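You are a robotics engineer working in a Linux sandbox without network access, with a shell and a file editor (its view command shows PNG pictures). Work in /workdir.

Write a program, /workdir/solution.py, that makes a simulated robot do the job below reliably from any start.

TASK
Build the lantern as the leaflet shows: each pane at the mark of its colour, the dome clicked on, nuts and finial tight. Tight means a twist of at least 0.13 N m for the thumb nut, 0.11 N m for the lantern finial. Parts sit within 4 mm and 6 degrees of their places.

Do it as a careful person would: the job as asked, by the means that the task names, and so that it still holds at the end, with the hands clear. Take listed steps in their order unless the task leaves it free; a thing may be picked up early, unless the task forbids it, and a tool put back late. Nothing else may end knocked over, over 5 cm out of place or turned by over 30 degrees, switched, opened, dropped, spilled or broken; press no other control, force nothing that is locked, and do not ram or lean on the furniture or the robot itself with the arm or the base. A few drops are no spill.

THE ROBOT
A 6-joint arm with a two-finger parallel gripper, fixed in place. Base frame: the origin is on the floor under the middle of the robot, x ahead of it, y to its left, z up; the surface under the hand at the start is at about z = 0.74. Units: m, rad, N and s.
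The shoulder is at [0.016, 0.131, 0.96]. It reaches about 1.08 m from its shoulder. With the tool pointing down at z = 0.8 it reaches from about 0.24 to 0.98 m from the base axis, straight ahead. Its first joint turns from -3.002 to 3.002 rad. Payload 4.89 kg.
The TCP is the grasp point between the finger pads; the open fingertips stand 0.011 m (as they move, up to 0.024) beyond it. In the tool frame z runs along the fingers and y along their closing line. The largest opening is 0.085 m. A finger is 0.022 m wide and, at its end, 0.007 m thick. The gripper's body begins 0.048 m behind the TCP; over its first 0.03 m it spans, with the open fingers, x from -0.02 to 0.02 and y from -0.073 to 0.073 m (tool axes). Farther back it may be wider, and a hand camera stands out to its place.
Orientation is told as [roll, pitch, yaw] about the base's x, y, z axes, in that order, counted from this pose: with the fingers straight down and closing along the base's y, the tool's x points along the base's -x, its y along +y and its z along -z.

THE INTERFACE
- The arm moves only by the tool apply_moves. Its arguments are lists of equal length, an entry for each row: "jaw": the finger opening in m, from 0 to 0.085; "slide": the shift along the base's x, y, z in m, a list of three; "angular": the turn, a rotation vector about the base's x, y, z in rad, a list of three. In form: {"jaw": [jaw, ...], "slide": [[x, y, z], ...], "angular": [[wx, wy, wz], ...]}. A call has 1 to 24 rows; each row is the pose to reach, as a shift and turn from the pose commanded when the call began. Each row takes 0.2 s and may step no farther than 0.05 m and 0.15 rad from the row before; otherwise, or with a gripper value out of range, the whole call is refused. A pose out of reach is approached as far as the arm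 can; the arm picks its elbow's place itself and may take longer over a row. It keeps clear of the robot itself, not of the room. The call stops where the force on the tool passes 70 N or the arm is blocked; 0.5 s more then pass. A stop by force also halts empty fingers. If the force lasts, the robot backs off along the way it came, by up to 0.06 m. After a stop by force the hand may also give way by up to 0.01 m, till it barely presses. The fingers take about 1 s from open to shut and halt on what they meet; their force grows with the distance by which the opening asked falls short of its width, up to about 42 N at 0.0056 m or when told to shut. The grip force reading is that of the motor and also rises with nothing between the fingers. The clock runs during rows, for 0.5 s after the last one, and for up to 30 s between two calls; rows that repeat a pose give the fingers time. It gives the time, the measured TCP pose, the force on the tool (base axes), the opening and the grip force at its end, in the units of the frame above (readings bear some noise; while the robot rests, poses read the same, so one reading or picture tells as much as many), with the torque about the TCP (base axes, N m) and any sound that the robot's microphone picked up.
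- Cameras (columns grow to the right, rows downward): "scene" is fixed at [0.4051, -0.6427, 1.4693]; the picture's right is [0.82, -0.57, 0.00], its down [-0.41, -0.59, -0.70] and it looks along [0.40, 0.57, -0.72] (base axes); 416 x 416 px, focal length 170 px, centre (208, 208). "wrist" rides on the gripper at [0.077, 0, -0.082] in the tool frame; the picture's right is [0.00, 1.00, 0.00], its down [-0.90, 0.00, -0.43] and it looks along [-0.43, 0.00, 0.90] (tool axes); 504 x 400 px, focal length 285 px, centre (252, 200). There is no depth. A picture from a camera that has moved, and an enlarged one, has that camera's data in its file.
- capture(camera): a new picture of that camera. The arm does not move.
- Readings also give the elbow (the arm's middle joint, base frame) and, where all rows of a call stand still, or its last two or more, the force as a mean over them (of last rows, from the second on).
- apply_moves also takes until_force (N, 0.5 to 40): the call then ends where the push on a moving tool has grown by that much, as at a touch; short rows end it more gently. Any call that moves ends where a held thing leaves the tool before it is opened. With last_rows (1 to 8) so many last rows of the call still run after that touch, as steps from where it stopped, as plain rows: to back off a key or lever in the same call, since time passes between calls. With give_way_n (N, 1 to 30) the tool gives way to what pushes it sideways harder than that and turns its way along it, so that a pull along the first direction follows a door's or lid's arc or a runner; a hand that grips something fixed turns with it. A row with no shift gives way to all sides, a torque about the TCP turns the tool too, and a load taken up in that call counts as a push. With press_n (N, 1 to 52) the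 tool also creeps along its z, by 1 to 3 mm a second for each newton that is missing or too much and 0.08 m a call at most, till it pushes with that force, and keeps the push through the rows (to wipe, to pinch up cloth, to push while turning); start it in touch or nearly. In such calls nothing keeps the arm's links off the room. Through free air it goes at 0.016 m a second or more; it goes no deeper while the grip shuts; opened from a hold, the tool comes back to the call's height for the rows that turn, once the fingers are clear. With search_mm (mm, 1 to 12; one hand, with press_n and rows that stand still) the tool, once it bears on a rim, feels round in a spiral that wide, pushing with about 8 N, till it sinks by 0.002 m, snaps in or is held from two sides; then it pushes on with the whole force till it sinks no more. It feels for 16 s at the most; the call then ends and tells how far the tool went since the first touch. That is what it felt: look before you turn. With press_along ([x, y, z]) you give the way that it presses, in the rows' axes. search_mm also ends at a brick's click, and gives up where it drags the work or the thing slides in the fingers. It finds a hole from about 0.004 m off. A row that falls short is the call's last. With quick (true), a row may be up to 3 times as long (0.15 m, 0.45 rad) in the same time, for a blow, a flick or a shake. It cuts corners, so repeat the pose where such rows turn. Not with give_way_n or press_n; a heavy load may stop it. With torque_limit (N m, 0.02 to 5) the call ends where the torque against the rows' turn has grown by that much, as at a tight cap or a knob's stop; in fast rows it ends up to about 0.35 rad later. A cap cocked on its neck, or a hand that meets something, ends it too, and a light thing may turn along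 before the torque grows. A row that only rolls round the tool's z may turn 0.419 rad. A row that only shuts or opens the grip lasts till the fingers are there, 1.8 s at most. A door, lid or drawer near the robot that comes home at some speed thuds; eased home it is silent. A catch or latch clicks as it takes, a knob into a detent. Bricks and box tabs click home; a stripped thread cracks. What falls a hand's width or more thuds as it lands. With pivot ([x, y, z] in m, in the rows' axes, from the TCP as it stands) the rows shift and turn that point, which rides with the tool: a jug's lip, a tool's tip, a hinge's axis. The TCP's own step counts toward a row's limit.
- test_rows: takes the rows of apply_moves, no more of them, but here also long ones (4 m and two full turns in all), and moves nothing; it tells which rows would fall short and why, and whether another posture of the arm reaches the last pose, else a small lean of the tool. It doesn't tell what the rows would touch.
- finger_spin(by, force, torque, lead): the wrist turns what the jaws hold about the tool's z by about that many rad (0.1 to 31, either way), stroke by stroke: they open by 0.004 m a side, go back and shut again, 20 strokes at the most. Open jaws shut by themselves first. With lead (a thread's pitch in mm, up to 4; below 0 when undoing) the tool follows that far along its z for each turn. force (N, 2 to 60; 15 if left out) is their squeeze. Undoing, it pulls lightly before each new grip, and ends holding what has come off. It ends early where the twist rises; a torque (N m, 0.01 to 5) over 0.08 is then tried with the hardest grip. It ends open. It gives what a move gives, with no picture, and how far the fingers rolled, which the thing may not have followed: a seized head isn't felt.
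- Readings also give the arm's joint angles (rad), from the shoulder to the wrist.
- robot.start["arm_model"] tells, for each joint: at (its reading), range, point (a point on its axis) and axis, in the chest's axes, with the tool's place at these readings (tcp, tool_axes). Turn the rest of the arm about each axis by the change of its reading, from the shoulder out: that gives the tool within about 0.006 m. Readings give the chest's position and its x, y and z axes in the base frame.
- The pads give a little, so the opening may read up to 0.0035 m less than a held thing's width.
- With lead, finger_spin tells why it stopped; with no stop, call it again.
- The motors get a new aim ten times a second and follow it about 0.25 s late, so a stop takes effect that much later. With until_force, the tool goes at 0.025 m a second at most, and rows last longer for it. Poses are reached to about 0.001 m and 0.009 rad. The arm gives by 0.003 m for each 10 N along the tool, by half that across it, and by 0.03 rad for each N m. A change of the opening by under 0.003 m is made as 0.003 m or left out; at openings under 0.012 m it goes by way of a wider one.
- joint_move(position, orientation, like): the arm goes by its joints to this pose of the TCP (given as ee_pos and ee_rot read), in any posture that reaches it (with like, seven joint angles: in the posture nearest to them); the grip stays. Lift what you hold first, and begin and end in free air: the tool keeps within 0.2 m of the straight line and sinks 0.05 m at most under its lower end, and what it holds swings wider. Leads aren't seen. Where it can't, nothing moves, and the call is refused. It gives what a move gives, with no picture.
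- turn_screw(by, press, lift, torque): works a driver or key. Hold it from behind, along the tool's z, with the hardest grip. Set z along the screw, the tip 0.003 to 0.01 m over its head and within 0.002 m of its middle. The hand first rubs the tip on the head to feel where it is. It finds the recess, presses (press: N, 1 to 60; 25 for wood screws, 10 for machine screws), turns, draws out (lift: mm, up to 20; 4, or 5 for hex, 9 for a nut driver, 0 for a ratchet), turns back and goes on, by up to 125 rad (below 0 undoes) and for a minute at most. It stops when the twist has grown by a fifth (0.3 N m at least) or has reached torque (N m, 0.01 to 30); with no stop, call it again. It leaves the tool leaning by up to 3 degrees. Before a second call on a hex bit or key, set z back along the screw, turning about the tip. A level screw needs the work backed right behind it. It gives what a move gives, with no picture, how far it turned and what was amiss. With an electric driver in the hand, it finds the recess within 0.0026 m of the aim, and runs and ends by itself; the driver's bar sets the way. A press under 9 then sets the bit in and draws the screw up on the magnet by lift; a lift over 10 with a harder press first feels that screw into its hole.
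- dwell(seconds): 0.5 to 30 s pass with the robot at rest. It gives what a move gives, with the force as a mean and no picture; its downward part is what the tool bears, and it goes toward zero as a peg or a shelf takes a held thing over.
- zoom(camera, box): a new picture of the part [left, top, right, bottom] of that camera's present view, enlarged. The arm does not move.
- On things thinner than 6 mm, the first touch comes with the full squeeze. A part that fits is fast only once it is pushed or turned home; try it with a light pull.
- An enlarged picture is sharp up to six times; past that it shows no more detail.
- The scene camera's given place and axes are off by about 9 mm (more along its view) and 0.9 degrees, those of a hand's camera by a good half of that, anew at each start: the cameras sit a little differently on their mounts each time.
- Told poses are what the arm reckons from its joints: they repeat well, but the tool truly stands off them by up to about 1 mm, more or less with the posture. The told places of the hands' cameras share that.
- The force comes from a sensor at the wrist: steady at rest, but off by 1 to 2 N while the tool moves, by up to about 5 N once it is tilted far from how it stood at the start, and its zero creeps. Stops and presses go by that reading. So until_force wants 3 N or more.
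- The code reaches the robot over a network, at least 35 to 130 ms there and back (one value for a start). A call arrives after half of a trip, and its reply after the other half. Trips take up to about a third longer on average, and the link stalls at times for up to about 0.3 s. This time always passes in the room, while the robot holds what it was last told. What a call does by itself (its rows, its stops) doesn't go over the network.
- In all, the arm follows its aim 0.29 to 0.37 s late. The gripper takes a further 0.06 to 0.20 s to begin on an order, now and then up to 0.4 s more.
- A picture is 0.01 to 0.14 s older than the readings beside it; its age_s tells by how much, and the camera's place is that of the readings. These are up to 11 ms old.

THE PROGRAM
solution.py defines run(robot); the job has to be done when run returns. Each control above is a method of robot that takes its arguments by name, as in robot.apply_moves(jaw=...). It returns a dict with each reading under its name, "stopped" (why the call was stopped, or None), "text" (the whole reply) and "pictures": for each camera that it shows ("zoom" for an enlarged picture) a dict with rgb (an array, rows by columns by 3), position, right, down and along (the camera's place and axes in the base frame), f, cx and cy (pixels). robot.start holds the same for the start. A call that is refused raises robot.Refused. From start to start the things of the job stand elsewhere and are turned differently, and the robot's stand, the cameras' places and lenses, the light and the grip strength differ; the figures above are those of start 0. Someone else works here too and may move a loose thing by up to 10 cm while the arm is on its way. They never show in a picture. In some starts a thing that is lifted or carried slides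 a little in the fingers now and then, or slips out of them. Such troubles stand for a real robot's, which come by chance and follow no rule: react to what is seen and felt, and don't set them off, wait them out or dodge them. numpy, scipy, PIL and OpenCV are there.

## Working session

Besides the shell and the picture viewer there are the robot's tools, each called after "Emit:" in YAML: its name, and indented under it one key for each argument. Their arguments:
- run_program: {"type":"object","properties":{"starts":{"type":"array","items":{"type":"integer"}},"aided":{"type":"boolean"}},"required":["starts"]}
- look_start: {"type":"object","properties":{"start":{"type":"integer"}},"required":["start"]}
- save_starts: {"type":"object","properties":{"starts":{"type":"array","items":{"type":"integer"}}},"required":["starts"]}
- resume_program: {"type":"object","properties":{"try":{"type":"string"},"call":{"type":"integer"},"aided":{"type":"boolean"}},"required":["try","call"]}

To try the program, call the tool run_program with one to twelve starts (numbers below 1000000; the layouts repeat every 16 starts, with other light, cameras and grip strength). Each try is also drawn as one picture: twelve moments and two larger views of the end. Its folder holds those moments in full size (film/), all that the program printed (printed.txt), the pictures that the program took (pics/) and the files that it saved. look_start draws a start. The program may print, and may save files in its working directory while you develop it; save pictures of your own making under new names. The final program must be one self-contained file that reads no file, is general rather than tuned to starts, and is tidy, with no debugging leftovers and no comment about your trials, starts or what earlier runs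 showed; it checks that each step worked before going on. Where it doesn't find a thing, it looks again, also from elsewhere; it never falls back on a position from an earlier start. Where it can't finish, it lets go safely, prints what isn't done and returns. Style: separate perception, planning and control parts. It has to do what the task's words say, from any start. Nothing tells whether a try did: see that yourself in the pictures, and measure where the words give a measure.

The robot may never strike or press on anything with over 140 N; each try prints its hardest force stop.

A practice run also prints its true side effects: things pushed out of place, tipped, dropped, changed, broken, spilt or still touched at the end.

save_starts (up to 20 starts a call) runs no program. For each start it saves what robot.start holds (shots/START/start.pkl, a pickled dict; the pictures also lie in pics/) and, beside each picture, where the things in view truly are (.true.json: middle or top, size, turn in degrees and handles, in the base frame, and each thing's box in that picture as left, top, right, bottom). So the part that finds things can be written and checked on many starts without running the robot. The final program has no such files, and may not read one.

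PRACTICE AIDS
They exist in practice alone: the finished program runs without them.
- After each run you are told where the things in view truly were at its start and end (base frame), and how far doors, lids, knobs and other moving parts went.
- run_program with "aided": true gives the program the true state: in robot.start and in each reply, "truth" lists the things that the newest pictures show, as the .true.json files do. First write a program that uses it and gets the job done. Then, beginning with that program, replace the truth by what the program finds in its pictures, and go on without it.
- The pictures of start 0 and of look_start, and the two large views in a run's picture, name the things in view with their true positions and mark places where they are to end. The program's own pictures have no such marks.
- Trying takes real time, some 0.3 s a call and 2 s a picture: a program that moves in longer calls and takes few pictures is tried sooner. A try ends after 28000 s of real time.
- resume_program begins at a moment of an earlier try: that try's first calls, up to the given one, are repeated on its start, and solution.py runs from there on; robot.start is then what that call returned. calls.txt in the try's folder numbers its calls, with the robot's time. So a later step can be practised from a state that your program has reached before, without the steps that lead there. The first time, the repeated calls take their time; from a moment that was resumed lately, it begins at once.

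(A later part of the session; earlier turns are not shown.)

```bash
cd /workdir && cat src/c_kin.py src/c_plan.py src/d_hand.py
```

```text
# ======================================================================
# Planning
# ======================================================================

class Kinematics:
    """Where the arm's links lie for a pose of the tool, in its starting posture."""

    STRETCH_MARGIN = 4 * MM
    ROLL_MARGIN = 0.12

    def __init__(self, start):
        model = start["arm_model"]
        points = np.array(model["point"]) + start["chest position"]
        across, tool_z = np.array(model["axis"][1]), np.array(model["axis"][6])

        def span(v, without):
            return np.linalg.norm(v - (v @ without) * without)

        self.shoulder = points[0]
        self.upper_arm = span(points[3] - points[1], across)
        self.forearm = span(points[4] - points[3], across)
        self.side = (points[6] - points[0]) @ across
        self.wrist = span(points[6] - points[5], tool_z)
        self.tool = (np.array(model["tcp"]) + start["chest position"] - points[5]) @ tool_z
        self.roll_limit = model["range"][6][1] - self.ROLL_MARGIN

    def polar(self, point):
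        offset = np.asarray(point)[:2] - self.shoulder[:2]
        return np.linalg.norm(offset), bearing(offset)

    def at_polar(self, radius, angle, z):
        return self.shoulder * [1, 1, 0] + radius * level(angle) + z * UP

    def heading(self, point):
        """The bearing of the arm's plane when the wrist is above this point."""
        radius, angle = self.polar(point)
        return angle - np.arcsin(min(self.side / radius, 1.0))

    def links(self, tool):
        """Returns the stretch from shoulder to wrist, the roll of the last joint,
        and the elbow and three wrist joints as points."""
        along = tool[:3, 2]
        hand_root = tool[:3, 3] - self.tool * along
        across = level(self.heading(hand_root) + np.pi / 2)
        outward = unit(np.cross(along, across))
        bend = hand_root - self.wrist * outward
        forearm_end = bend - self.side * across
        line = forearm_end - self.shoulder
        stretch = np.linalg.norm(line)
        part = (stretch ** 2 + self.upper_arm ** 2 - self.forearm ** 2) / (2 * stretch)
        rise = np.sqrt(max(self.upper_arm ** 2 - part ** 2, 0.0))
        elbow = self.shoulder + (part * line + rise * np.cross(line, across)) / stretch
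        roll = np.arctan2(-outward @ tool[:3, 1], -outward @ tool[:3, 0])
        return stretch, roll, np.array([elbow, forearm_end, bend, hand_root])

    def spare_reach(self, tool):
        return self.upper_arm + self.forearm - self.STRETCH_MARGIN - self.links(tool)[0]

    def reaches(self, tool):
        stretch, roll, _ = self.links(tool)
        return (0.16 < stretch <= self.upper_arm + self.forearm - self.STRETCH_MARGIN
                and abs(roll) < self.roll_limit and self.polar(tool[:3, 3])[0] > 0.22)

    def drawn_in(self, tool, spare=0.0):
        """The pose, brought towards the arm's base as far as its reach demands."""
        inward = -level(self.polar(tool[:3, 3])[1])
        for _ in range(8):
            lack = spare - self.spare_reach(tool)
            if lack <= 0:
                break
            tool = shifted(tool, inward * (lack + 0.2 * MM))
        return tool

    def between(self, a, b, count):
        """Poses from a to b, round the arm's base, turning as the last joint allows."""
        def coordinates(p):
            swing = rotation_between(-UP, p[:3, 2])
            yaw = bearing(-(rotation(-swing) @ p[:3, 0]))
            return np.r_[self.polar(p[:3, 3]), p[2, 3], wrap(yaw - self.heading(p[:3, 3])), swing]

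        poses = []
        for c in np.linspace(coordinates(a), coordinates(b), count):
            point = self.at_polar(*c[:3])
            poses.append(pose(point, rotation(c[4:]) @ tool_axes(self.heading(point) + c[3])))
        return poses


def spheres(start, end, radius):
    """A row of overlapping spheres between two points, all given in mm."""
    count = 1 + int(np.ceil(np.linalg.norm(np.subtract(end, start)) / (1.3 * radius)))
    return np.c_[np.linspace(start, end, count), np.full(count, radius)] * MM


class Body:
    """The hand and what it holds, as spheres in the tool frame."""

    def __init__(self, opening, load=None):
        y, tip = opening / 2 / MM, fingertip_depth(opening) / MM
        knuckle = (44 + 0.4 * y, -33 - 0.25 * y)
        finger = np.vstack(
            [spheres((x, y + 3.5, tip - 4), (x, y + 3.5, tip - 38), 4) for x in (-7, 0, 7)]
            + [spheres((x, y + 8, tip - 15), (x, y + 8, tip - 36), 6) for x in (-3, 3)]
            + [spheres((x, y + 12, tip - 44), (x, *knuckle), 11) for x in (-4, 4)]
            + [spheres((x, y + 8, tip - 50), (x, 12, -58), 9) for x in (-11, 11)]
            + [spheres((0, *knuckle), (0, 30, -85), 16)])
        self.spheres = np.vstack([
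            finger, finger * [1, -1, 1, 1],
            spheres((0, -20, -74), (0, 20, -74), 26), spheres((0, 0, -110), (0, 0, -230), 44),
            spheres((83, -4, -94), (83, 4, -94), 24), spheres((45, 0, -115), (70, 0, -112), 15)])
        self.load = np.zeros((0, 3)) if load is None else load


class Obstacles:
    """What stands on and around the table, as a cloud of points."""

    FAR = 0.04

    def __init__(self, kinematics, scene, ignore=()):
        self.kinematics, self.height = kinematics, scene.height
        self.tree = cKDTree(np.vstack([scene.surroundings, np.zeros(3)] + [
            transform(thing.pose, thing.shape.surface) for thing in scene.things
            if thing not in ignore and thing is not scene.held]))

    def distance(self, points, radii=0.0):
        reach = self.FAR + np.max(radii)
        return np.min(self.tree.query(points, distance_upper_bound=reach)[0] - radii, initial=self.FAR)

    def clearance(self, tool, body):
        """The smallest gap, up to FAR, between any obstacle and the arm, hand or load."""
        joints = self.kinematics.links(tool)[2]
        arm = np.vstack([np.linspace(joints[0], joints[1], 7), joints[2:]])
        centres, radii = transform(tool, body.spheres[:, :3]), body.spheres[:, 3]
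        above_table = centres[:, 2] - radii - self.height
        fingertips = body.spheres[:, 2] > -20 * MM
        if above_table[fingertips].min() < 0.5 * MM:
            return 0.0
        small = radii < 12 * MM
        return min(self.distance(arm, 0.062), above_table[~fingertips].min(),
                   self.distance(centres[small], radii[small]), self.distance(centres[~small], radii[~small]),
                   self.distance(transform(tool, body.load)))

    def least(self, poses, body, enough=0.0):
        """The smallest clearance along poses; zero if one is out of reach or not clear enough."""
        if not all(self.kinematics.reaches(p) for p in poses):
            return 0.0
        gap = self.FAR
        for p in poses:
            gap = min(gap, self.clearance(p, body))
            if gap <= enough:
                return 0.0
        return gap

    def hides(self, eye, points):
        """Whether something stands between the eye and any of these points."""
        return any(self.distance(np.linspace(eye, p + 0.012 * unit(eye - p), 60)) < 5 * MM for p in points)


def route(obstacles, start, goal, body):
    """A clear way from start to goal: up, round the arm's base, and down."""
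    kinematics = obstacles.kinematics
    margin = min(0.02, 0.7 * min(obstacles.clearance(start, body), obstacles.clearance(goal, body)))
    count = 2 * len(straight(start, goal))
    heights = np.arange(max(start[2, 3], goal[2, 3]), obstacles.height + 0.56, 0.03)
    for z in [None, *heights]:
        ends = [p if z is None else kinematics.drawn_in(shifted(p, (z - p[2, 3]) * UP), 5 * MM)
                for p in (start, goal)]
        across = [kinematics.drawn_in(p, MM) for p in kinematics.between(*ends, count)[1:-1]]
        near_ends = (straight(start, ends[0])[1:] + across[:2] + across[-2:]
                     + straight(ends[1], goal)[:-1])
        enough = 0.015 if count > 8 else margin
        if obstacles.least(across[2:-2:2], body, enough) and obstacles.least(near_ends, body, margin):
            return straight(start, ends[0]) + across + straight(ends[1], goal)
    raise Trouble("there is no clear way")


def aimed(point, distance, yaw, lean, ray=(0.0, -0.27)):
    """The tool pose that shows the point along this ray of the camera, clear of the fingers."""
    axes = tool_axes(yaw, lean)
    eye = point - distance * unit(axes @ CAMERA_MOUNT[:3, :3] @ [*ray, 1])
    return pose(eye - axes @ CAMERA_MOUNT[:3, 3], axes)


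def survey_poses(kinematics, outline, height):
    """Three sweeps over the table; between them they show all of it that is in reach."""
    for radius, above, lean, angles in ((0.42, 0.40, -0.15, range(-80, 160, 30)),
                                        (0.74, 0.36, -0.10, range(140, -100, -20)),
                                        (0.80, 0.36, 0.35, range(-70, 150, 20))):
        for angle in np.array(angles) * DEG:
            point = kinematics.at_polar(radius, angle, height + above)
            if cv2.pointPolygonTest(outline, point[:2].tolist(), True) > 0.06:
                yield kinematics.drawn_in(pose(point, tool_axes(angle, lean)), 5 * MM)


def calibration_poses(kinematics, point):
    """Views of the cage from all sides, in the picture's middle and near its borders."""
    for yaw, lean, distance, *ray in ((0, -0.1, 0.48, 0, -0.25), (0, 0.15, 0.33, 0, -0.3),
                                      (0.5, -0.1, 0.37, 0.42, -0.25), (1.5, -0.1, 0.33, 0, -0.3),
                                      (2.6, -0.2, 0.34, 0, -0.25), (0, -0.1, 0.37, -0.42, -0.25),
                                      (-1.5, -0.1, 0.33, 0, -0.3), (-2.6, -0.2, 0.34, 0, -0.25)):
        yield kinematics.drawn_in(aimed(point, distance, kinematics.heading(point) + yaw, lean, ray), 0.01)


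def free_spots(kinematics, scene, near):
    """Roomy bare places on the table in easy reach, the nearest first."""
    floor = scene.floor
    taken = floor.footprint([s for thing in scene.things if thing is not scene.held for s in thing.solids])
    room = floor.distance_to(~(floor.bare & floor.top) | taken)
    spots = np.array([kinematics.at_polar(radius, angle, scene.height)
                      for radius in np.arange(0.40, 0.76, 0.05) for angle in np.arange(-80, 140, 5) * DEG])
    space = floor.at(room, spots)
    cost = np.linalg.norm(spots - near, axis=1) - 6 * np.minimum(space, 0.11)
    return [spots[k] for k in np.argsort(cost) if space[k] > 0.05]


@dataclass
class Grasp:
    """A way to hold a part."""
    tool: np.ndarray        # the tool's pose in the part's frame
    width: float
    lean: float             # between the fingers and the part's axis
    approach: float         # the length of the last, straight stretch
    final: bool             # whether the part can be assembled with it

    @property
    def opening(self):
        return min(self.width + 0.018, 0.085)


def grasp_of(thing, yaw, lean):
    """The grasp from this side of the part, with the fingertips clear of its foot and of the table."""
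    width, height, past = np.array(thing.shape.grip) * MM
    by_edges = thing.shape is PANE and abs(np.cos(yaw)) > 0.5
    if by_edges:
        width = 52 * MM
    tool = drawn_back(pose(height * UP, tool_axes(yaw, lean)), fingertip_depth(width) - past)
    corners = box((-PAD_HALF_WIDTH, PAD_HALF_WIDTH), [0], [fingertip_depth(width)])
    tool = shifted(tool, UP * max(0.0, 1.5 * MM - transform(tool, corners)[:, 2].min()))
    if not thing.upright:
        lowest = thing.shape.vertices[:, 0].max() - transform(tool, corners)[:, 0].max()
        tool = shifted(tool, np.array([-max(0.0, 1.2 * MM - lowest), 0, 0]))
    approach = thing.shape.height - height + past + 0.022
    return Grasp(tool, width, abs(lean), approach, lean == 0 and not by_edges)


def collar_grasp(angle, flip):
    """The crown is too wide for the fingers; they pinch its collar."""
    tips = pose(COLLAR_RADIUS * level(angle) + (CROWN_PLATE + 2 * MM) * UP, tool_axes(angle + np.pi / 2 + flip))
    return Grasp(drawn_back(tips, fingertip_depth(5 * MM)), 5 * MM, 0.0, 0.06, True)


def grasps_of(thing, heading):
    """All grasps of a part, in groups from the most to the least welcome."""
    if thing.shape is CROWN:
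        grasps = [collar_grasp(at * DEG, flip) for at in np.arange(0, 360, 22.5) for flip in (0, np.pi)]
        return [sorted(grasps, key=lambda grasp: abs(wrap(bearing(-(thing.pose @ grasp.tool)[:3, 0]) - heading)))]
    if not thing.upright:
        return [[grasp_of(thing, yaw, np.cos(yaw) * lean * DEG) for yaw in (0, np.pi) for lean in leans]
                for leans in ((45,), (60, 30), (90, 120))]
    turns = np.array([0, 180, 90, -90] if thing.shape is PANE else range(-165, 181, 15)) * DEG
    turns = sorted(turns, key=lambda turn: abs(wrap(thing.yaw + turn - heading)))
    straight_down = [grasp_of(thing, turn, 0.0) for turn in turns]
    return [[grasp for grasp in straight_down if grasp.final]] + [
        [grasp_of(thing, turn, sign * lean * DEG) for sign in (1, -1) for turn in turns]
        for lean in (15, 30, 40, 50, 60)]


def best_of(candidates, clearance, ample=0.012):
    """The first candidate with ample clearance, else the one with the most; None if none is clear."""
    best, most = None, 2 * MM
    for candidate in candidates:
        gap = clearance(candidate)
        if gap >= ample:
            return candidate
        if gap > most:
            best, most = candidate, gap
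    return best


def lift_of(thing):
    """How far a part must rise straight up before it is free."""
    return RACK_HEIGHT - RACK_FLOOR + 0.012 if thing.seat else 0.015


def choose_grasp(obstacles, thing, can_set_down):
    """The most welcome grasp that is in reach and clear of everything."""
    def clearance(grasp):
        tool = thing.pose @ grasp.tool
        way_in = straight(drawn_back(tool, grasp.approach), tool)
        gap = obstacles.least(way_in, Body(grasp.opening), 2 * MM)
        gap = gap and min(gap, obstacles.least([shifted(tool, lift_of(thing) * UP)], Body(grasp.width)))
        return gap if gap and (grasp.final or can_set_down(grasp)) else 0.0

    for group in grasps_of(thing, obstacles.kinematics.heading(thing.position)):
        grasp = best_of(group, clearance)
        if grasp:
            return grasp
    raise Trouble(f"no grasp reaches the {thing}")


def spun(at, count=24):
    return [at @ standing((0, 0, 0), k * 2 * np.pi / count) for k in range(count)]


def choose_placing(obstacles, targets, hold, opening, rise, wish=0.0):
    """Of these poses for a held part, the one that the hand can best bring it to from
    rise above it. wish is the wanted yaw of the tool, counted from the arm's heading."""
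    def clearance(target):
        tool = target @ inverse(hold)
        return obstacles.least([tool, shifted(tool, rise * UP), drawn_back(tool, 0.03)], body, 2 * MM)

    def awkwardness(target):
        tool = target @ inverse(hold)
        return abs(wrap(bearing(tool[:3, 1]) - np.pi / 2 - obstacles.kinematics.heading(tool[:3, 3]) - wish))

    body = Body(opening)
    return best_of(sorted(targets, key=awkwardness), clearance)


# ======================================================================
# Control
# ======================================================================

class Hand:
    """Moves the tool, works the fingers and takes pictures with the hand camera."""

    ROWS_PER_CALL = 24

    def __init__(self, robot, camera):
        self.robot, self.camera = robot, camera
        self.jaw = min(robot.start["width"], 0.085)
        self.bias = np.zeros(3)     # between the tool's told place and its camera's
        self.read(robot.start)

    def read(self, reply):
        self.reply, self.width = reply, max(reply["width"], 0.0)
        axes = Rotation.from_euler("xyz", reply["ee_rot"]).as_matrix() @ FINGERS_DOWN
        self.pose = pose(reply["ee_pos"] + self.bias, axes)
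        return reply

    @property
    def force(self):
        return np.array(self.reply.get("mean force", self.reply["ft_force"]))

    def call(self, rows, **options):
        """Runs through these poses in one call; returns why it stopped early, or None."""
        reply = self.robot.apply_moves(
            jaw=[float(self.jaw)] * len(rows),
            slide=[(p[:3, 3] - self.pose[:3, 3]).tolist() for p in rows],
            angular=[rotation_vector(p[:3, :3] @ self.pose[:3, :3].T).tolist() for p in rows],
            **options)
        return self.read(reply)["stopped"]

    def run(self, rows, **options):
        for first in range(0, len(rows), self.ROWS_PER_CALL):
            stopped = self.call(rows[first:first + self.ROWS_PER_CALL], **options)
            if stopped:
                return stopped
        return None

    def follow(self, path, step=0.04):
        """Moves through free air along a path, starting and ending gently."""
        path = [self.pose] + path
        lengths = [max(np.linalg.norm(b[:3, 3] - a[:3, 3]) / step,
                       np.linalg.norm(rotation_vector(b[:3, :3] @ a[:3, :3].T)) / 0.13, 1e-6)
                   for a, b in zip(path, path[1:])]
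        marks = np.r_[0, np.cumsum(lengths)]
        paces = np.r_[0.4, np.ones(int(marks[-1])), 0.5, 0.2]
        rows = []
        for at in np.cumsum(paces) / paces.sum() * marks[-1]:
            k = min(np.searchsorted(marks, at), len(lengths)) - 1
            rows.append(blend(path[k], path[k + 1], (at - marks[k]) / lengths[k]))
        stopped = self.run(rows + [path[-1]])
        if stopped or np.linalg.norm(self.pose[:3, 3] - path[-1][:3, 3]) > 8 * MM:
            raise Trouble(f"the arm stopped short ({stopped})")

    def go(self, goal, step=0.04):
        self.follow([goal], step)

    def settle(self, goal):
        """Goes to a pose close by as exactly as the arm can."""
        self.go(goal, 0.015)
        if np.linalg.norm(self.pose[:3, 3] - goal[:3, 3]) > 0.45 * MM:
            self.call([goal] * 2)

    def feel(self, goal, force=4.0, step=1.5 * MM):
        """Creeps straight to goal; returns whether a touch ended the move."""
        return self.run(straight(self.pose, goal, step)[1:] + [goal], until_force=force) is not None

    def set_jaw(self, opening):
        if abs(opening - self.jaw) > MM:
            self.jaw = opening
            self.call([self.pose] * 2)

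    def look(self, points=None):
        """A view by the hand camera, enlarged on these points if any are given."""
        if points is None:
            picture = self.robot.capture(camera="wrist")["pictures"]["wrist"]
        else:
            picture = self.robot.zoom(camera="wrist", box=self.box_around(points))["pictures"]["zoom"]
        view = View(picture, self.camera, self.width)
        self.bias += 0.3 * (view.tool[:3, 3] - self.pose[:3, 3])
        self.pose = view.tool
        return view

    def box_around(self, points):
        lens = View(self.robot.start["pictures"]["wrist"], self.camera)
        pixels = lens.project(points, self.pose @ CAMERA_MOUNT @ self.camera.correction)
        low, high = np.clip([pixels.min(axis=0) - 8, pixels.max(axis=0) + 8], 0, lens.size)
        size = lens.size * np.clip(max((high - low) / lens.size), 0.2, 1.0)
        corner = np.clip((low + high - size) / 2, 0, lens.size - size)
        return [int(v) for v in np.r_[corner, corner + size]]
```

```bash
cd /workdir && cat src/e_job.py src/f_steps.py
```

```text
class Worker:
    """The skills: looking round, fetching things and setting them down."""

    def __init__(self, robot):
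        self.robot = robot
        self.camera = Camera()
        self.hand = Hand(robot, self.camera)
        self.kinematics = Kinematics(robot.start)
        self.scene = Scene(NOMINAL_TABLE_HEIGHT)
        self.outline = table_outline(robot.start["pictures"]["scene"], NOMINAL_TABLE_HEIGHT)

    def obstacles(self, *ignore):
        return Obstacles(self.kinematics, self.scene, ignore)

    def body(self):
        scene = self.scene
        if scene.held is None:
            return Body(self.hand.jaw)
        return Body(self.hand.width, transform(scene.hold, thinned(scene.held.shape.surface, 8 * MM)))

    def travel(self, goal):
        self.hand.follow(route(self.obstacles(), self.hand.pose, goal, self.body()),
                         0.03 if self.scene.held else 0.045)

    def rise(self):
        """Lifts the hand straight up, above everything that may stand on the table."""
        tool = self.hand.pose
        lack = self.scene.height + 0.26 - tool[2, 3]
        if lack > 0:
            self.hand.follow([self.kinematics.drawn_in(p, MM) for p in straight(tool, shifted(tool, lack * UP))], 0.03)

    def look(self, points=None):
        view = self.hand.look(points)
        if self.scene.held:
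            view.load = [transform(view.tool @ self.scene.hold, solid) for solid in self.scene.held.shape.solids]
        return view

    def survey(self):
        self.hand.set_jaw(0.0)
        views = []
        for station in survey_poses(self.kinematics, self.outline, self.scene.height):
            if self.obstacles().least([station], self.body(), 0.02):
                self.travel(station)
                views.append(self.look())
        return views

    def measure_table(self):
        """Finds the table's height by a light touch of the fingertips."""
        hand, scene = self.hand, self.scene
        spot = free_spots(self.kinematics, scene, hand.pose[:3, 3])[0]
        down = pose(spot + fingertip_depth(0) * UP, tool_axes(self.kinematics.heading(spot)))
        self.travel(shifted(down, 0.3 * UP))
        hand.go(shifted(down, 0.02 * UP))
        if not hand.feel(shifted(down, -0.02 * UP), step=MM):
            raise Trouble("the table is not where it should be")
        scene.height = hand.pose[2, 3] - fingertip_depth(0)
        hand.go(shifted(down, 0.3 * UP))

    def get_bearings(self):
        """Surveys the table, calibrates the hand camera and finds all the parts."""
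        scene = self.scene
        views = self.survey()
        self.camera.learn_table_colour(views)
        scene.floor = FloorMap(views, scene.height)
        self.measure_table()
        cage = find_cage(views, FloorMap(views, scene.height))
        if cage is None:
            raise Trouble("the cage does not show")
        scene.things = [Thing(CAGE, cage)]
        close = []
        for station in calibration_poses(self.kinematics, cage[:3, 3] + FLOOR_HEIGHT * UP):
            if self.obstacles().least([station], self.body(), 0.02):
                self.travel(station)
                close.append(self.look(transform(cage, CAGE.solids[0])))
        scene.cage.pose = calibrate(self.camera, close, cage)
        scene.floor = FloorMap(views, scene.height)
        scene.things += find_things(views, scene.floor, scene.things, KIT, self.close_views)
        for rack in scene.all(RACK):
            self.read_rack(rack)

    def observe(self, points, distance, directions, subject=()):
        """An enlarged view of the points, from the first of these directions (yaw, lean)
        that is in reach and unhindered; None if there is none."""
        middle = (points.min(axis=0) + points.max(axis=0)) / 2
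        obstacles, others, body = self.obstacles(), self.obstacles(*subject), self.body()
        for farther in (1.0, 1.3):
            for yaw, lean in directions:
                station = aimed(middle, farther * distance, yaw, lean)
                if (obstacles.least([station], body, 0.025)
                        and not others.hides((station @ CAMERA_MOUNT)[:3, 3], [middle])):
                    self.travel(station)
                    return self.look(points)
        return None

    def close_views(self, point):
        """Views of a small place from two sides."""
        heading = self.kinematics.heading(point)
        views = [self.observe(point + disc(40, 0, 50), 0.33,
                              [(heading + side * turn, lean) for lean in (0.15, 0.4, 0.65) for turn in (1.0, 0.4)])
                 for side in (1, -1)]
        return [view for view in views if view]

    def views_around(self, point):
        """Views of the table round a point, from three sides."""
        self.hand.set_jaw(0.0)
        heading = self.kinematics.heading(point)
        views = [self.observe(point + disc(200, 0, 50), 0.46,
                              [(heading + side * turn, lean) for lean in (-0.1, 0.15, 0.4, 0.65) for turn in (1.7, 0.8)],
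                              self.scene.things) for side in (1, 0, -1)]
        return [view for view in views if view]

    def read_rack(self, rack):
        """Looks at a rack from the front and notes which panes it holds."""
        scene = self.scene
        panes = scene.on(rack)
        away = rack.yaw if level(rack.yaw) @ rack.position > 0 else rack.yaw + np.pi
        view = self.observe(transform(rack.pose, np.vstack([RACK.vertices, RACK_LOAD])), 0.4,
                            [(away + turn, lean) for lean in (0.55, 0.7, 0.4) for turn in (0, -0.3, 0.3)],
                            [rack] + panes)
        if view is None or not scene.refit(rack, [view]):
            return False
        places = [pocket_pose(rack, index) for index in range(len(RACK_POCKETS))]
        seen = [Thing(PANE, at, pane_colour(view, at), rack) for at in places]
        scene.things += [pane for pane in seen if pane.colour]
        return True

    # ---------------------------------------------------------------- fetching

    def search(self, thing):
        """Looks for a thing that is not where it was: nearby first, then all over the table."""
        scene = self.scene
        self.rise()
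        others = [other for other in scene.things if other is not scene.held and not other.is_part_of(thing)]
        for look_round in (lambda: self.views_around(thing.position * [1, 1, 0] + scene.height * UP), self.survey):
            views = look_round()
            if thing.shape is CAGE:
                found = find_cage(views, FloorMap(views, scene.height))
            else:
                found = find_things(views, scene.floor, others, [thing.shape], self.close_views)
                found = found[0].pose if found else None
            if found is not None:
                if thing.shape in (CAGE, RACK):
                    found = min(spun(found, 2), key=lambda at: apart(at, thing.pose))
                scene.move(thing, found)
                return
        raise Trouble(f"the {thing} is nowhere to be seen")

    def reach_for(self, thing):
        """Brings the open hand to just short of a grasp of the thing, and returns that grasp."""
        hand, scene = self.hand, self.scene
        for _ in range(4):
            grasp = choose_grasp(self.obstacles(thing), thing,
                                 lambda g: self.resting_place(thing, inverse(g.tool), g) is not None)
            hand.set_jaw(grasp.opening)
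            self.travel(drawn_back(thing.pose @ grasp.tool, grasp.approach))
            expected = thing.pose
            if thing.seat:
                shown = scene.refit(thing.seat, [self.look()], 4 * MM)
            else:
                shown = scene.refit(thing, [self.look(np.vstack([thing.vertices + d for d in circle(0.012, count=4)]))])
            if not shown:
                self.search(thing)
            elif apart(expected, thing.pose) < 8 * MM:
                return grasp
        raise Trouble(f"the {thing} does not stay put")

    def pick_up(self, thing, grasp):
        hand, scene = self.hand, self.scene
        tool = thing.pose @ grasp.tool
        hand.settle(drawn_back(tool, grasp.approach - 0.012))
        if hand.feel(tool, 6.0, 4 * MM):
            raise Trouble(f"the fingers met something on their way to the {thing}")
        hand.settle(tool)
        hand.set_jaw(0.0)
        if not grasp.width - 4.5 * MM < hand.width < grasp.width + 2 * MM:
            raise Trouble(f"the {thing} is not between the fingers")
        lift = lift_of(thing)
        scene.held, scene.hold, thing.seat = thing, inverse(grasp.tool), None
        hand.go(shifted(tool, lift * UP), 0.012)
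        self.check_hold()

    def held_points(self):
        return transform(self.hand.pose @ self.scene.hold, self.scene.held.shape.vertices)

    def check_hold(self):
        """Measures how the held part sits in the fingers."""
        scene = self.scene
        view = self.look(self.held_points())
        fit = fit_in_hand(view, scene.held.shape, scene.hold, 3 * MM)
        if fit.count > 30 and scene.held.shape is CROWN:
            scene.hold = inverse(view.tool) @ fit.pose

    def fetch(self, thing):
        """Takes a part in the grasp that assembles it, by way of a better place if need be."""
        for _ in range(4):
            grasp = self.reach_for(thing)
            self.pick_up(thing, grasp)
            if grasp.final:
                return
            self.set_down(grasp)
        raise Trouble(f"the {thing} cannot be taken from above")

    # ---------------------------------------------------------------- placing

    def resting_place(self, thing, hold, grasp):
        """Where the part, so held, can be set down to be taken anew: (pose, seat), or None."""
        scene, obstacles = self.scene, self.obstacles(thing)
        if thing.shape is PANE:
            pockets = [(pocket_pose(rack, index), rack) for rack in scene.all(RACK)
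                       for index in range(len(RACK_POCKETS))]
            for at, rack in sorted(pockets, key=lambda p: abs(self.kinematics.polar(p[0][:3, 3])[0] - 0.6)):
                vacant = all(apart(pose(at[:3, 3]), pose(pane.position)) > 0.03 for pane in scene.on(rack))
                if vacant and self.kinematics.spare_reach(pose(at[:3, 3] + 0.16 * UP, tool_axes(0))) > 0:
                    target = choose_placing(obstacles, spun(at, 2), hold, grasp.opening, 0.04)
                    if target is not None:
                        return target, rack
            return None
        for spot in free_spots(self.kinematics, scene, thing.position)[:3]:
            inward = self.kinematics.heading(spot) + np.pi
            targets = (spun(pose(spot)) if grasp.lean < 75 * DEG else
                       [lying(thing.shape, spot, inward + turn) for turn in (0.5, -0.5, 1.0, -1.0)])
            target = choose_placing(obstacles, targets, hold, grasp.opening, 0.03)
            if target is not None:
                return target, None
        return None

    def set_down(self, grasp):
        """Sets the held part down in a free pocket or on a free spot."""
        scene = self.scene
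        place = self.resting_place(scene.held, scene.hold, grasp)
        if place is None:
            raise Trouble(f"there is no room to set the {scene.held} down")
        target, rack = place
        if rack:
            self.insert(rack, target, RACK_HEIGHT - RACK_FLOOR)
        else:
            self.travel(shifted(target, 0.02 * UP) @ inverse(scene.hold))
            self.check_hold()
            self.lower(target, 0.012)
        self.let_go(rack)

    def line_up(self, seat, target, rise):
        """Brings the held part to rise above the target, which belongs to seat. Returns the
        target as it is after a last look."""
        hand, scene = self.hand, self.scene
        local = inverse(seat.pose) @ target
        for _ in range(4):
            self.travel(shifted(seat.pose @ local, rise * UP) @ inverse(scene.hold))
            self.check_hold()
            if not scene.refit(seat, [self.look(seat.vertices)], 6 * MM):
                self.search(seat)
                continue
            above = shifted(seat.pose @ local, rise * UP) @ inverse(scene.hold)
            if apart(above, hand.pose) < 5 * MM:
                hand.settle(above)
                return seat.pose @ local
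        raise Trouble(f"the {seat} does not stay put")

    def lower(self, target, rise, force=4.0):
        """Lowers the held part from rise above the target till it rests; returns how high it stays."""
        hand = self.hand
        tool = target @ inverse(self.scene.hold)
        hand.settle(shifted(tool, rise * UP))
        if rise < 0.012 or not hand.feel(shifted(tool, 4 * MM * UP), force + 2, 3 * MM):
            hand.feel(shifted(tool, -4 * MM * UP), force, 0.8 * MM)
        return hand.pose[2, 3] - tool[2, 3]

    def insert(self, seat, target, depth):
        """Lowers the held part into or onto seat, which it meets depth above the target."""
        for _ in range(3):
            target = self.line_up(seat, target, depth + 0.012)
            if self.lower(target, depth + 5 * MM) < 8 * MM:
                return
            self.hand.go(shifted(target, (depth + 0.012) * UP) @ inverse(self.scene.hold), 0.015)
        raise Trouble(f"the {self.scene.held} does not go in")

    def let_go(self, seat):
        hand, scene = self.hand, self.scene
        thing = scene.held
        thing.pose, thing.seat, scene.held = hand.pose @ scene.hold, seat, None
        hand.set_jaw(min(hand.width + 0.014, 0.085))
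        top = (thing.vertices @ -hand.pose[:3, 2]).max() + hand.pose[:3, 3] @ hand.pose[:3, 2]
        hand.go(drawn_back(hand.pose, top + fingertip_depth(hand.jaw) + 0.015), 0.02)

    def place(self, seat, targets, depth, wish=0.0):
        """Puts the held part at the best of these equivalent poses."""
        target = choose_placing(self.obstacles(), targets, self.scene.hold, self.hand.width + 0.014,
                                depth + 0.012, wish)
        if target is None:
            raise Trouble(f"the place of the {self.scene.held} is out of reach")
        self.insert(seat, target, depth)


# ======================================================================
# The job
# ======================================================================

def fit_holder(worker):
    scene = worker.scene
    worker.fetch(scene.all(HOLDER)[0])
    worker.place(scene.cage, spun(scene.cage.pose @ pose(FLOOR_HEIGHT * UP)), 9 * MM)
    worker.let_go(scene.cage)


def fit_candle(worker):
    scene = worker.scene
    worker.fetch(scene.all(CANDLE)[0])
    worker.place(scene.cage, spun(scene.cage.pose @ pose((FLOOR_HEIGHT + 50 * MM) * UP)), 18 * MM)
    worker.let_go(scene.cage)


def fit_pane(worker, side):
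    scene = worker.scene
    loose = [pane for pane in scene.all(PANE) if pane.seat is not scene.cage and pane.colour == SIDE_COLOURS[side]]
    worker.fetch(min(loose, key=lambda pane: worker.kinematics.polar(pane.position)[0]))
    worker.place(scene.cage, spun(slot_pose(scene.cage, side), 2), POST_HEIGHT - FLOOR_HEIGHT)
    worker.let_go(scene.cage)


def fit_crown_on(worker):
    scene = worker.scene
    worker.fetch(scene.all(CROWN)[0])
    worker.place(scene.cage, spun(scene.cage.pose @ pose(POST_HEIGHT * UP), 4), STUD_HEIGHT - POST_HEIGHT)
    worker.let_go(scene.cage)


def run(robot):
    worker = Worker(robot)
    worker.get_bearings()
    fit_holder(worker)
    fit_candle(worker)
    for side in (3, 2, 1, 0, 7, 6, 5, 4):
        fit_pane(worker, side)
```

```bash
cd /workdir; for f in ed.py trace.py rec.py tail.py x1.py replay.py t_show.py t_ov.py t_calls.py layouts.py; do echo "#### $f"; cat dev/$f; done; ls runs
```

```text
#### ed.py
def sub(f,a,b,c=1):
    p='/workdir/src/'+f; s=open(p).read(); assert a in s,(f,a); open(p,'w').write(s.replace(a,b,c))
def cut(f,a,b,new=''):
    p='/workdir/src/'+f; s=open(p).read(); i=s.index(a); j=s.index(b,i) if b else len(s); open(p,'w').write(s[:i]+new+s[j:])
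#### trace.py
_LOG = open('trace.txt', 'w')
def _p(*a): print(f'[{_N[0]}]', *a, file=_LOG, flush=True)
def _mm(v): return np.round(np.asarray(v) * 1000, 1)
def _d(a, b): return f'{_mm(b[:3,3]-a[:3,3])} r{np.round(np.degrees(rotation_vector(b[:3,:3]@a[:3,:3].T)),1)}'
def _save(w, label):
    import gzip
    _pk.dump(_state(w), gzip.open(f'state_{_N[0]}.pkl', 'wb', 1)); _p(f'--- t={w.hand.reply["time_s"]:.0f} {label}')
for _f in [k for k in list(globals()) if k in ('fit_holder', 'fit_candle', 'fit_pane', 'fit_crown_on', 'fit_nut', 'fit_dome', 'fit_bead', 'fit_finial')]:
    _wrap(None, _f, before=lambda w, *a, _f=_f: _save(w, f'{_f} {a}'))
_wrap(Worker, 'get_bearings', after=lambda r, w: _p([f'{t}' for t in w.scene.things]))
_wrap(None, 'fit_thing', after=lambda r, views, t, *a: _p('  refit', t, _d(t.pose, r.pose), f'{r.share:.2f} {r.count}'))
_wrap(None, 'fit_in_hand', after=lambda r, v, s, hold, *a: _p('  hold', s.name, _d(hold, inverse(v.tool) @ r.pose), f'{r.share:.2f} {r.count} w{v.opening*1000:.1f}'))
_wrap(None, 'choose_grasp', after=lambda r, o, t, *a: _p('  grasp', t, t.position.round(3), f'lean {r.lean/DEG:.0f} w {r.width*1000:.0f}'))
_wrap(Worker, 'lower', after=lambda r, w, *a: _p('  lower', _mm(r), w.hand.force))
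def _stop(r, h, *a, **k):
    if r: _p('    stop:', r[:60], h.force)
_wrap(Hand, 'call', after=_stop)
_init = Trouble.__init__
def _ti(s, *a): _p('TROUBLE', *a); _init(s, *a)
Trouble.__init__ = _ti
_FIT = open('fits.pkl', 'wb')
def _fit(name, r, view): _pk.dump((_N[0], name, r.pose, dict(view.camera.__dict__)), _FIT); _FIT.flush()
_wrap(None, 'fit_thing', after=lambda r, views, t, *a: _fit(t.shape.name, r, views[0]))
_wrap(None, 'fit_in_hand', after=lambda r, v, s, *a: _fit(s.name, r, v))
def _truth_hold(r, w):
    th = w.scene.held; key = {'candle': 'short candle'}.get(th.shape.name, th.shape.name)
    mid = transform(w.hand.pose @ w.scene.hold, th.shape.height / 2 * UP)
    c = [t for t in _T.get('now', []) if t['name'].endswith(key)]
    if c:
        t = min(c, key=lambda t: np.linalg.norm(t['centre'] - mid))
        _p('     true-held', _mm(w.hand.pose[:3, :3].T @ (t['centre'] - mid)), 'tilt', t['tilt'], 'yaw', round(wrap(t['yaw'] * DEG - bearing((w.hand.pose @ w.scene.hold)[:3, 0]), np.pi / 2) / DEG, 1))
_wrap(Worker, 'check_hold', after=_truth_hold)
#### rec.py


import pickle as _pk, time as _tm, os as _os, traceback as _tb
np.set_printoptions(precision=4, suppress=True, linewidth=170)
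_N = [0]; _T = {}
class _Rec:
    def __init__(s, robot):
        s._r = robot; s.start = robot.start; s.Refused = robot.Refused
        s._f = open('log.pkl', 'wb'); s._put('start', {}, robot.start)
    def _put(s, name, kw, r):
        _pk.dump((_N[0], name, kw, r), s._f); s._f.flush()
        if r.get('truth'): _T['now'] = r['truth']
    def __getattr__(s, name):
        fn = getattr(s._r, name)
        def call(**kw):
            r = fn(**kw); _N[0] += 1; s._put(name, kw, r); return r
        return call
_SH = {s.name: s for s in (CAGE, CROWN, RACK, PANE, HOLDER, CANDLE, NUT, BEAD, FINIAL, DOME)}
def _state(w):
    sc = w.scene; ix = lambda t: None if t is None else sc.things.index(t)
    fl = None if sc.floor is None else dict(sc.floor.__dict__)
    return dict(things=[(t.shape.name, t.pose, t.colour, ix(t.seat)) for t in sc.things], held=ix(sc.held), hold=sc.hold,
                height=sc.height, floor=fl, camera=dict(w.camera.__dict__), bias=w.hand.bias, jaw=w.hand.jaw, reply=w.hand.reply, n=_N[0])
def _restore(w, d):
    sc = w.scene; sc.things = [Thing(_SH[n], p, c) for n, p, c, _ in d['things']]
    for t, e in zip(sc.things, d['things']): t.seat = None if e[3] is None else sc.things[e[3]]
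    sc.held = None if d['held'] is None else sc.things[d['held']]; sc.hold = d['hold']; sc.height = d['height']
    sc.floor = FloorMap([], sc.height); sc.floor.__dict__.update(d['floor']); w.camera.__dict__.update(d['camera'])
    w.hand.bias = d['bias']; w.hand.jaw = d['jaw']; w.hand.read(d['reply']); _N[0] = d['n']
def _save(w, label):
    import gzip
    _pk.dump(_state(w), gzip.open(f'state_{_N[0]}.pkl', 'wb', 1)); print(f'--- [{_N[0]}] t={w.hand.reply["time_s"]:.0f} {label}')
def _resumed(robot, run, n):
    import gzip
    first = _pk.load(open(f'/workdir/runs/{run}/log.pkl', 'rb'))[3]; robot.start = first
    robot._f.seek(0); robot._f.truncate(); robot._put('start', {}, first)
    w = Worker(robot); _restore(w, _pk.load(gzip.open(f'/workdir/runs/{run}/state_{n}.pkl'))); return w
def _wrap(cls, name, before=None, after=None):
    holder = cls if cls is not None else None
    fn = getattr(cls, name) if cls is not None else globals()[name]
    def f(*a, **k):
        if before: before(*a, **k)
        r = fn(*a, **k)
        if after: after(r, *a, **k)
        return r
    setattr(cls, name, f) if cls is not None else globals().__setitem__(name, f)
#### tail.py
_run = run
def run(robot):
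    try: _run(_Rec(robot))
    except Exception: _p(_tb.format_exc()[-900:]); print('exception')
#### x1.py
def run(robot):
    worker = _resumed(robot, '011_start4', 58)
    scene=worker.scene;hand=worker.hand;hand.set_jaw(0.085)
    for shape in (HOLDER,CANDLE,NUT,BEAD,FINIAL,DOME,CROWN,CAGE):
        t=scene.all(shape)[0];h=worker.kinematics.heading(t.position);d=0.15+1.2*shape.radius+0.5*shape.height
        for turn,lean in ((0,0.0),(1.6,0.2),(-1.6,0.2),(0,0.75),(0.9,0.85)):
            v=worker.observe(np.vstack([t.vertices+e for e in circle(0.003,count=4)]),d*(1.25 if lean>.5 else 1),[(h+turn+e,lean) for e in (0,.4,-.4,.8,-.8,1.2,-1.2,1.6,-1.6,2,-2)],[t])
            if v: _fit(shape.name,Fit(t.pose,0,0),v);_p(shape.name)
    _save(worker,'end')
#### replay.py
import pickle,sys,time,glob,os
exec(''.join(open('/workdir/src/'+f).read() for f in os.environ.get('SRC','a_common.py a_models.py b_view.py b_find.py c_kin.py c_plan.py d_hand.py').split()))
np.set_printoptions(precision=4,suppress=True,linewidth=170)
def readlog(run):
    out=[];f=open(f'/workdir/runs/{run}/log.pkl','rb')
    while True:
        try: out.append(pickle.load(f))
        except Exception: return out
def getviews(log,cam):
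    V=[];w=0.085
    for n,name,kw,r in log:
        if name=='note': continue
        w=r.get('width',w)
        if name in('capture','zoom') and kw['camera']=='wrist':
            v=View(r['pictures']['zoom' if name=='zoom' else 'wrist'],cam,w);v.n=n;v.name=name;V.append(v)
    return V
def truths(log):
    T={}
    for n,name,kw,r in log:
        if name=='note': continue
        for t in r.get('truth') or []: T[(t['name'],tuple(t['centre']))]=t
    return list(T.values())
def draw(view,edges,sc=1,reach=3,gamma=1.3):
    im=(255*(view.rgb/255)**(1/gamma)).astype(np.uint8);im=cv2.resize(im,None,fx=sc,fy=sc,interpolation=cv2.INTER_CUBIC)
    for e in edges:
        if e.view is not view or not len(e.points): continue
        px,ok=e.measure(reach);ex=view.project(e.points)
        for p,o,x in zip(px,ok,ex):
            cv2.circle(im,tuple((x*sc-.5).round().astype(int).tolist()),1,(255,255,255) if o else (255,0,255),-1)
            if o and np.linalg.norm(p-x)>1.2: cv2.circle(im,tuple((p*sc-.5).round().astype(int).tolist()),1,(255,0,0),-1)
    return im
def show(ims,cols,name='v'):
    H=max(i.shape[0] for i in ims);W=max(i.shape[1] for i in ims)
    ims=[np.pad(i,((0,H-i.shape[0]),(0,W-i.shape[1]),(0,0))) for i in ims]
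    while len(ims)%cols: ims.append(ims[0]*0)
    cv2.imwrite(f'/workdir/dev/{name}.png',np.vstack([np.hstack(ims[i:i+cols]) for i in range(0,len(ims),cols)])[:,:,::-1])
import gzip
SH={s.name:s for s in (CAGE,CROWN,RACK,PANE,HOLDER,CANDLE,NUT,BEAD,FINIAL,DOME)}
def state(run,n=None):
    fs=sorted(glob.glob(f'/workdir/runs/{run}/state_*.pkl'),key=lambda f:int(f.split('_')[-1][:-4]))
    if n is not None: fs=[f for f in fs if int(f.split('_')[-1][:-4])<=n][-1:]
    d=pickle.load(gzip.open(fs[0]));cam=Camera();cam.__dict__.update(d['camera']);sc=Scene(d['height'])
    sc.things=[Thing(SH[n],p,c) for n,p,c,_ in d['things']]
    for t,e in zip(sc.things,d['things']): t.seat=None if e[3] is None else sc.things[e[3]]
    sc.held=None if d['held'] is None else sc.things[d['held']];sc.hold=d['hold']
    sc.floor=FloorMap([],sc.height);sc.floor.__dict__.update(d['floor'])
    return cam,sc
def floorim(floor,things):
    im=np.zeros(floor.bare.shape+(3,),np.uint8);im[floor.bare]=(40,70,130);im[floor.covered]=(200,160,40);im[(floor.shown>0)&~floor.bare&~floor.covered]=80
    for s in [s for f in things for s in f.solids]+[floor.leaflet]:
        if len(s): cv2.polylines(im,[cv2.convexHull(floor.cells(s)[:,::-1].astype(np.int32))],True,(255,0,0))
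    c=np.clip(floor.cells(floor.walls),0,len(im)-1);im[c[:,0],c[:,1]]=255
    return im[400:890,250:830][::-1,::-1].copy()
#### t_show.py
from replay import *
run=sys.argv[1];log=readlog(run);cam=Camera();V=getviews(log,cam)
sel=eval(sys.argv[2]);sc=float(sys.argv[3]);cols=int(sys.argv[4])
ims=[]
for v in (V[sel] if isinstance(sel,slice) else [v for v in V if v.n in sel]):
    im=cv2.resize(v.rgb.astype(np.uint8),None,fx=sc,fy=sc,interpolation=cv2.INTER_AREA);cv2.putText(im,str(v.n),(3,12),0,.45,(255,255,255),1);ims.append(im)
show(ims,cols);print(len(V))
#### t_ov.py
# overlay: t_ov.py run n,n,n [scale] [cols]  -> draws logged model outlines
from replay import *
run=sys.argv[1];ns=eval(sys.argv[2]);sc=float(sys.argv[3]) if len(sys.argv)>3 else 1;cols=int(sys.argv[4]) if len(sys.argv)>4 else 3
log=readlog(run);f=open(f'/workdir/runs/{run}/fits.pkl','rb');F={}
while True:
    try: n,name,P,camd=pickle.load(f);F.setdefault(n,[]).append((name,P,camd))
    except Exception: break
cam=Camera();cam.__dict__.update(list(F.values())[-1][0][2]);V={v.n:v for v in getviews(log,cam)};ims=[]
for n in ns:
    v=V[n];E=[]
    for name,P,_ in F.get(n,[]):
        E+=mark_edges(v,P,v.clear()) if name=='cage' else outline_edges(v,SH[name],P,v.clear(finger_margin=1.5*MM))
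    im=draw(v,E,sc);cv2.putText(im,str(n),(3,12),0,.45,(255,255,255),1);ims.append(im)
show(ims,cols)
#### t_calls.py
from replay import *
log=readlog(sys.argv[1]);a,b=int(sys.argv[2]),int(sys.argv[3])
for n,name,kw,r in log:
    if a<=n<=b and name!='start':
        if name in('zoom','capture'): print(n,name);continue
        k={k:v for k,v in kw.items() if k not in('jaw','slide','angular')}
        s=f"{len(kw['jaw'])}r jaw{kw['jaw'][-1]*1000:.0f} {np.round(np.array(kw['slide'][-1])*1000,1)}" if 'jaw' in kw else name
        extra=[l for l in r['text'].split('\n') if l.split(':')[0] not in ('time_s','ee_pos','ee_rot','ft_force','mean force','ft_torque','width','gripper_force','joint angles','elbow','chest position','chest axes',"joints allow a turn about the tool's z of")]
        print(n,s,k or '',np.round(np.array(r['ee_pos'])*1000,1),'F',r['ft_force'],'T',r['ft_torque'],'w%.1f'%(r['width']*1000),' '.join(extra)[:int(sys.argv[4]) if len(sys.argv)>4 else 40])
#### layouts.py
import pickle, json, numpy as np, cv2
ims=[];ims2=[]
for s in range(16):
    d=pickle.load(open(f'shots/{s}/start.pkl','rb'))
    th={}
    for c in('scene','wrist'):
        for t in json.load(open(f'shots/{s}/pics/000_{c}.true.json'))['things']:
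            th[(t['name'],tuple(t['centre']))]=t
    print('---',s,d['ee_pos'],d['ee_rot'],d['pictures']['scene']['position'],d['pictures']['scene']['f'],d['pictures']['wrist']['f'], d['pictures']['wrist']['rgb'].shape, [l for l in d['text'].split('\n') if 'chest pos' in l])
    for t in th.values(): print('  ',t['name'],t['centre'],t['size'],t['yaw'],t['tilt'],t['foot_top_z'],[k for k in t if k not in('name','centre','size','yaw','tilt','foot_top_z','box')] or '')
    ims.append(cv2.resize(d['pictures']['wrist']['rgb'],(504,400)));ims2.append(cv2.resize(d['pictures']['scene']['rgb'],(416,416)))
for n,I in(('w',ims),('s',ims2)):
    cv2.imwrite(f'dev/m_{n}.png',np.vstack([np.hstack(I[i*4:i*4+4]) for i in range(4)])[:,:,::-1])
002_start1
003_start3
004_start3
005_start3
006_start3
006_start5
006_start8
007_start3
008_start0
008_start11
008_start12
008_start15
008_start2
008_start4
008_start7
008_start9
009_start0
010_start17
010_start19
010_start26
010_start28
010_start31
011_start4
012_start4
013_start4
014_start4
015_start4
```

View /workdir/start0/pics/000_scene.png

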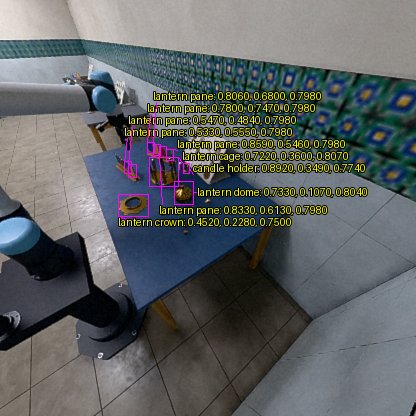

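```bash
cd /workdir && ls runs/015_start4 runs/013_start4; cat runs/015_start4/trace.txt | head -60; cd dev && python3 t_show.py 015_start4 "slice(0,40)" 0.4 8
```

```text
runs/013_start4:
calls.txt
film
film.png
fits.pkl
log.pkl
pics
printed.txt
solution.py
state_167.pkl
state_187.pkl
state_210.pkl
state_233.pkl
state_254.pkl
state_277.pkl
trace.txt

runs/015_start4:
calls.txt
film
film.png
fits.pkl
log.pkl
pics
printed.txt
solution.py
state_147.pkl
trace.txt
[61] candle holder
[63] candle holder
[66] candle holder
[68] candle holder
[70] candle holder
[72] candle
[74] candle
[77] candle
[79] candle
[81] candle
[83] thumb nut
[85] thumb nut
[88] thumb nut
[90] thumb nut
[92] thumb nut
[94] bead
[96] bead
[99] bead
[101] bead
[103] bead
[105] finial
[107] finial
[110] finial
[112] finial
[114] finial
[116] dome
[118] dome
[121] dome
[123] dome
[125] dome
[127] crown
[129] crown
[132] crown
[134] crown
[136] crown
[138] cage
[140] cage
[143] cage
[145] cage
[147] cage
[147] --- t=310 end
40
```

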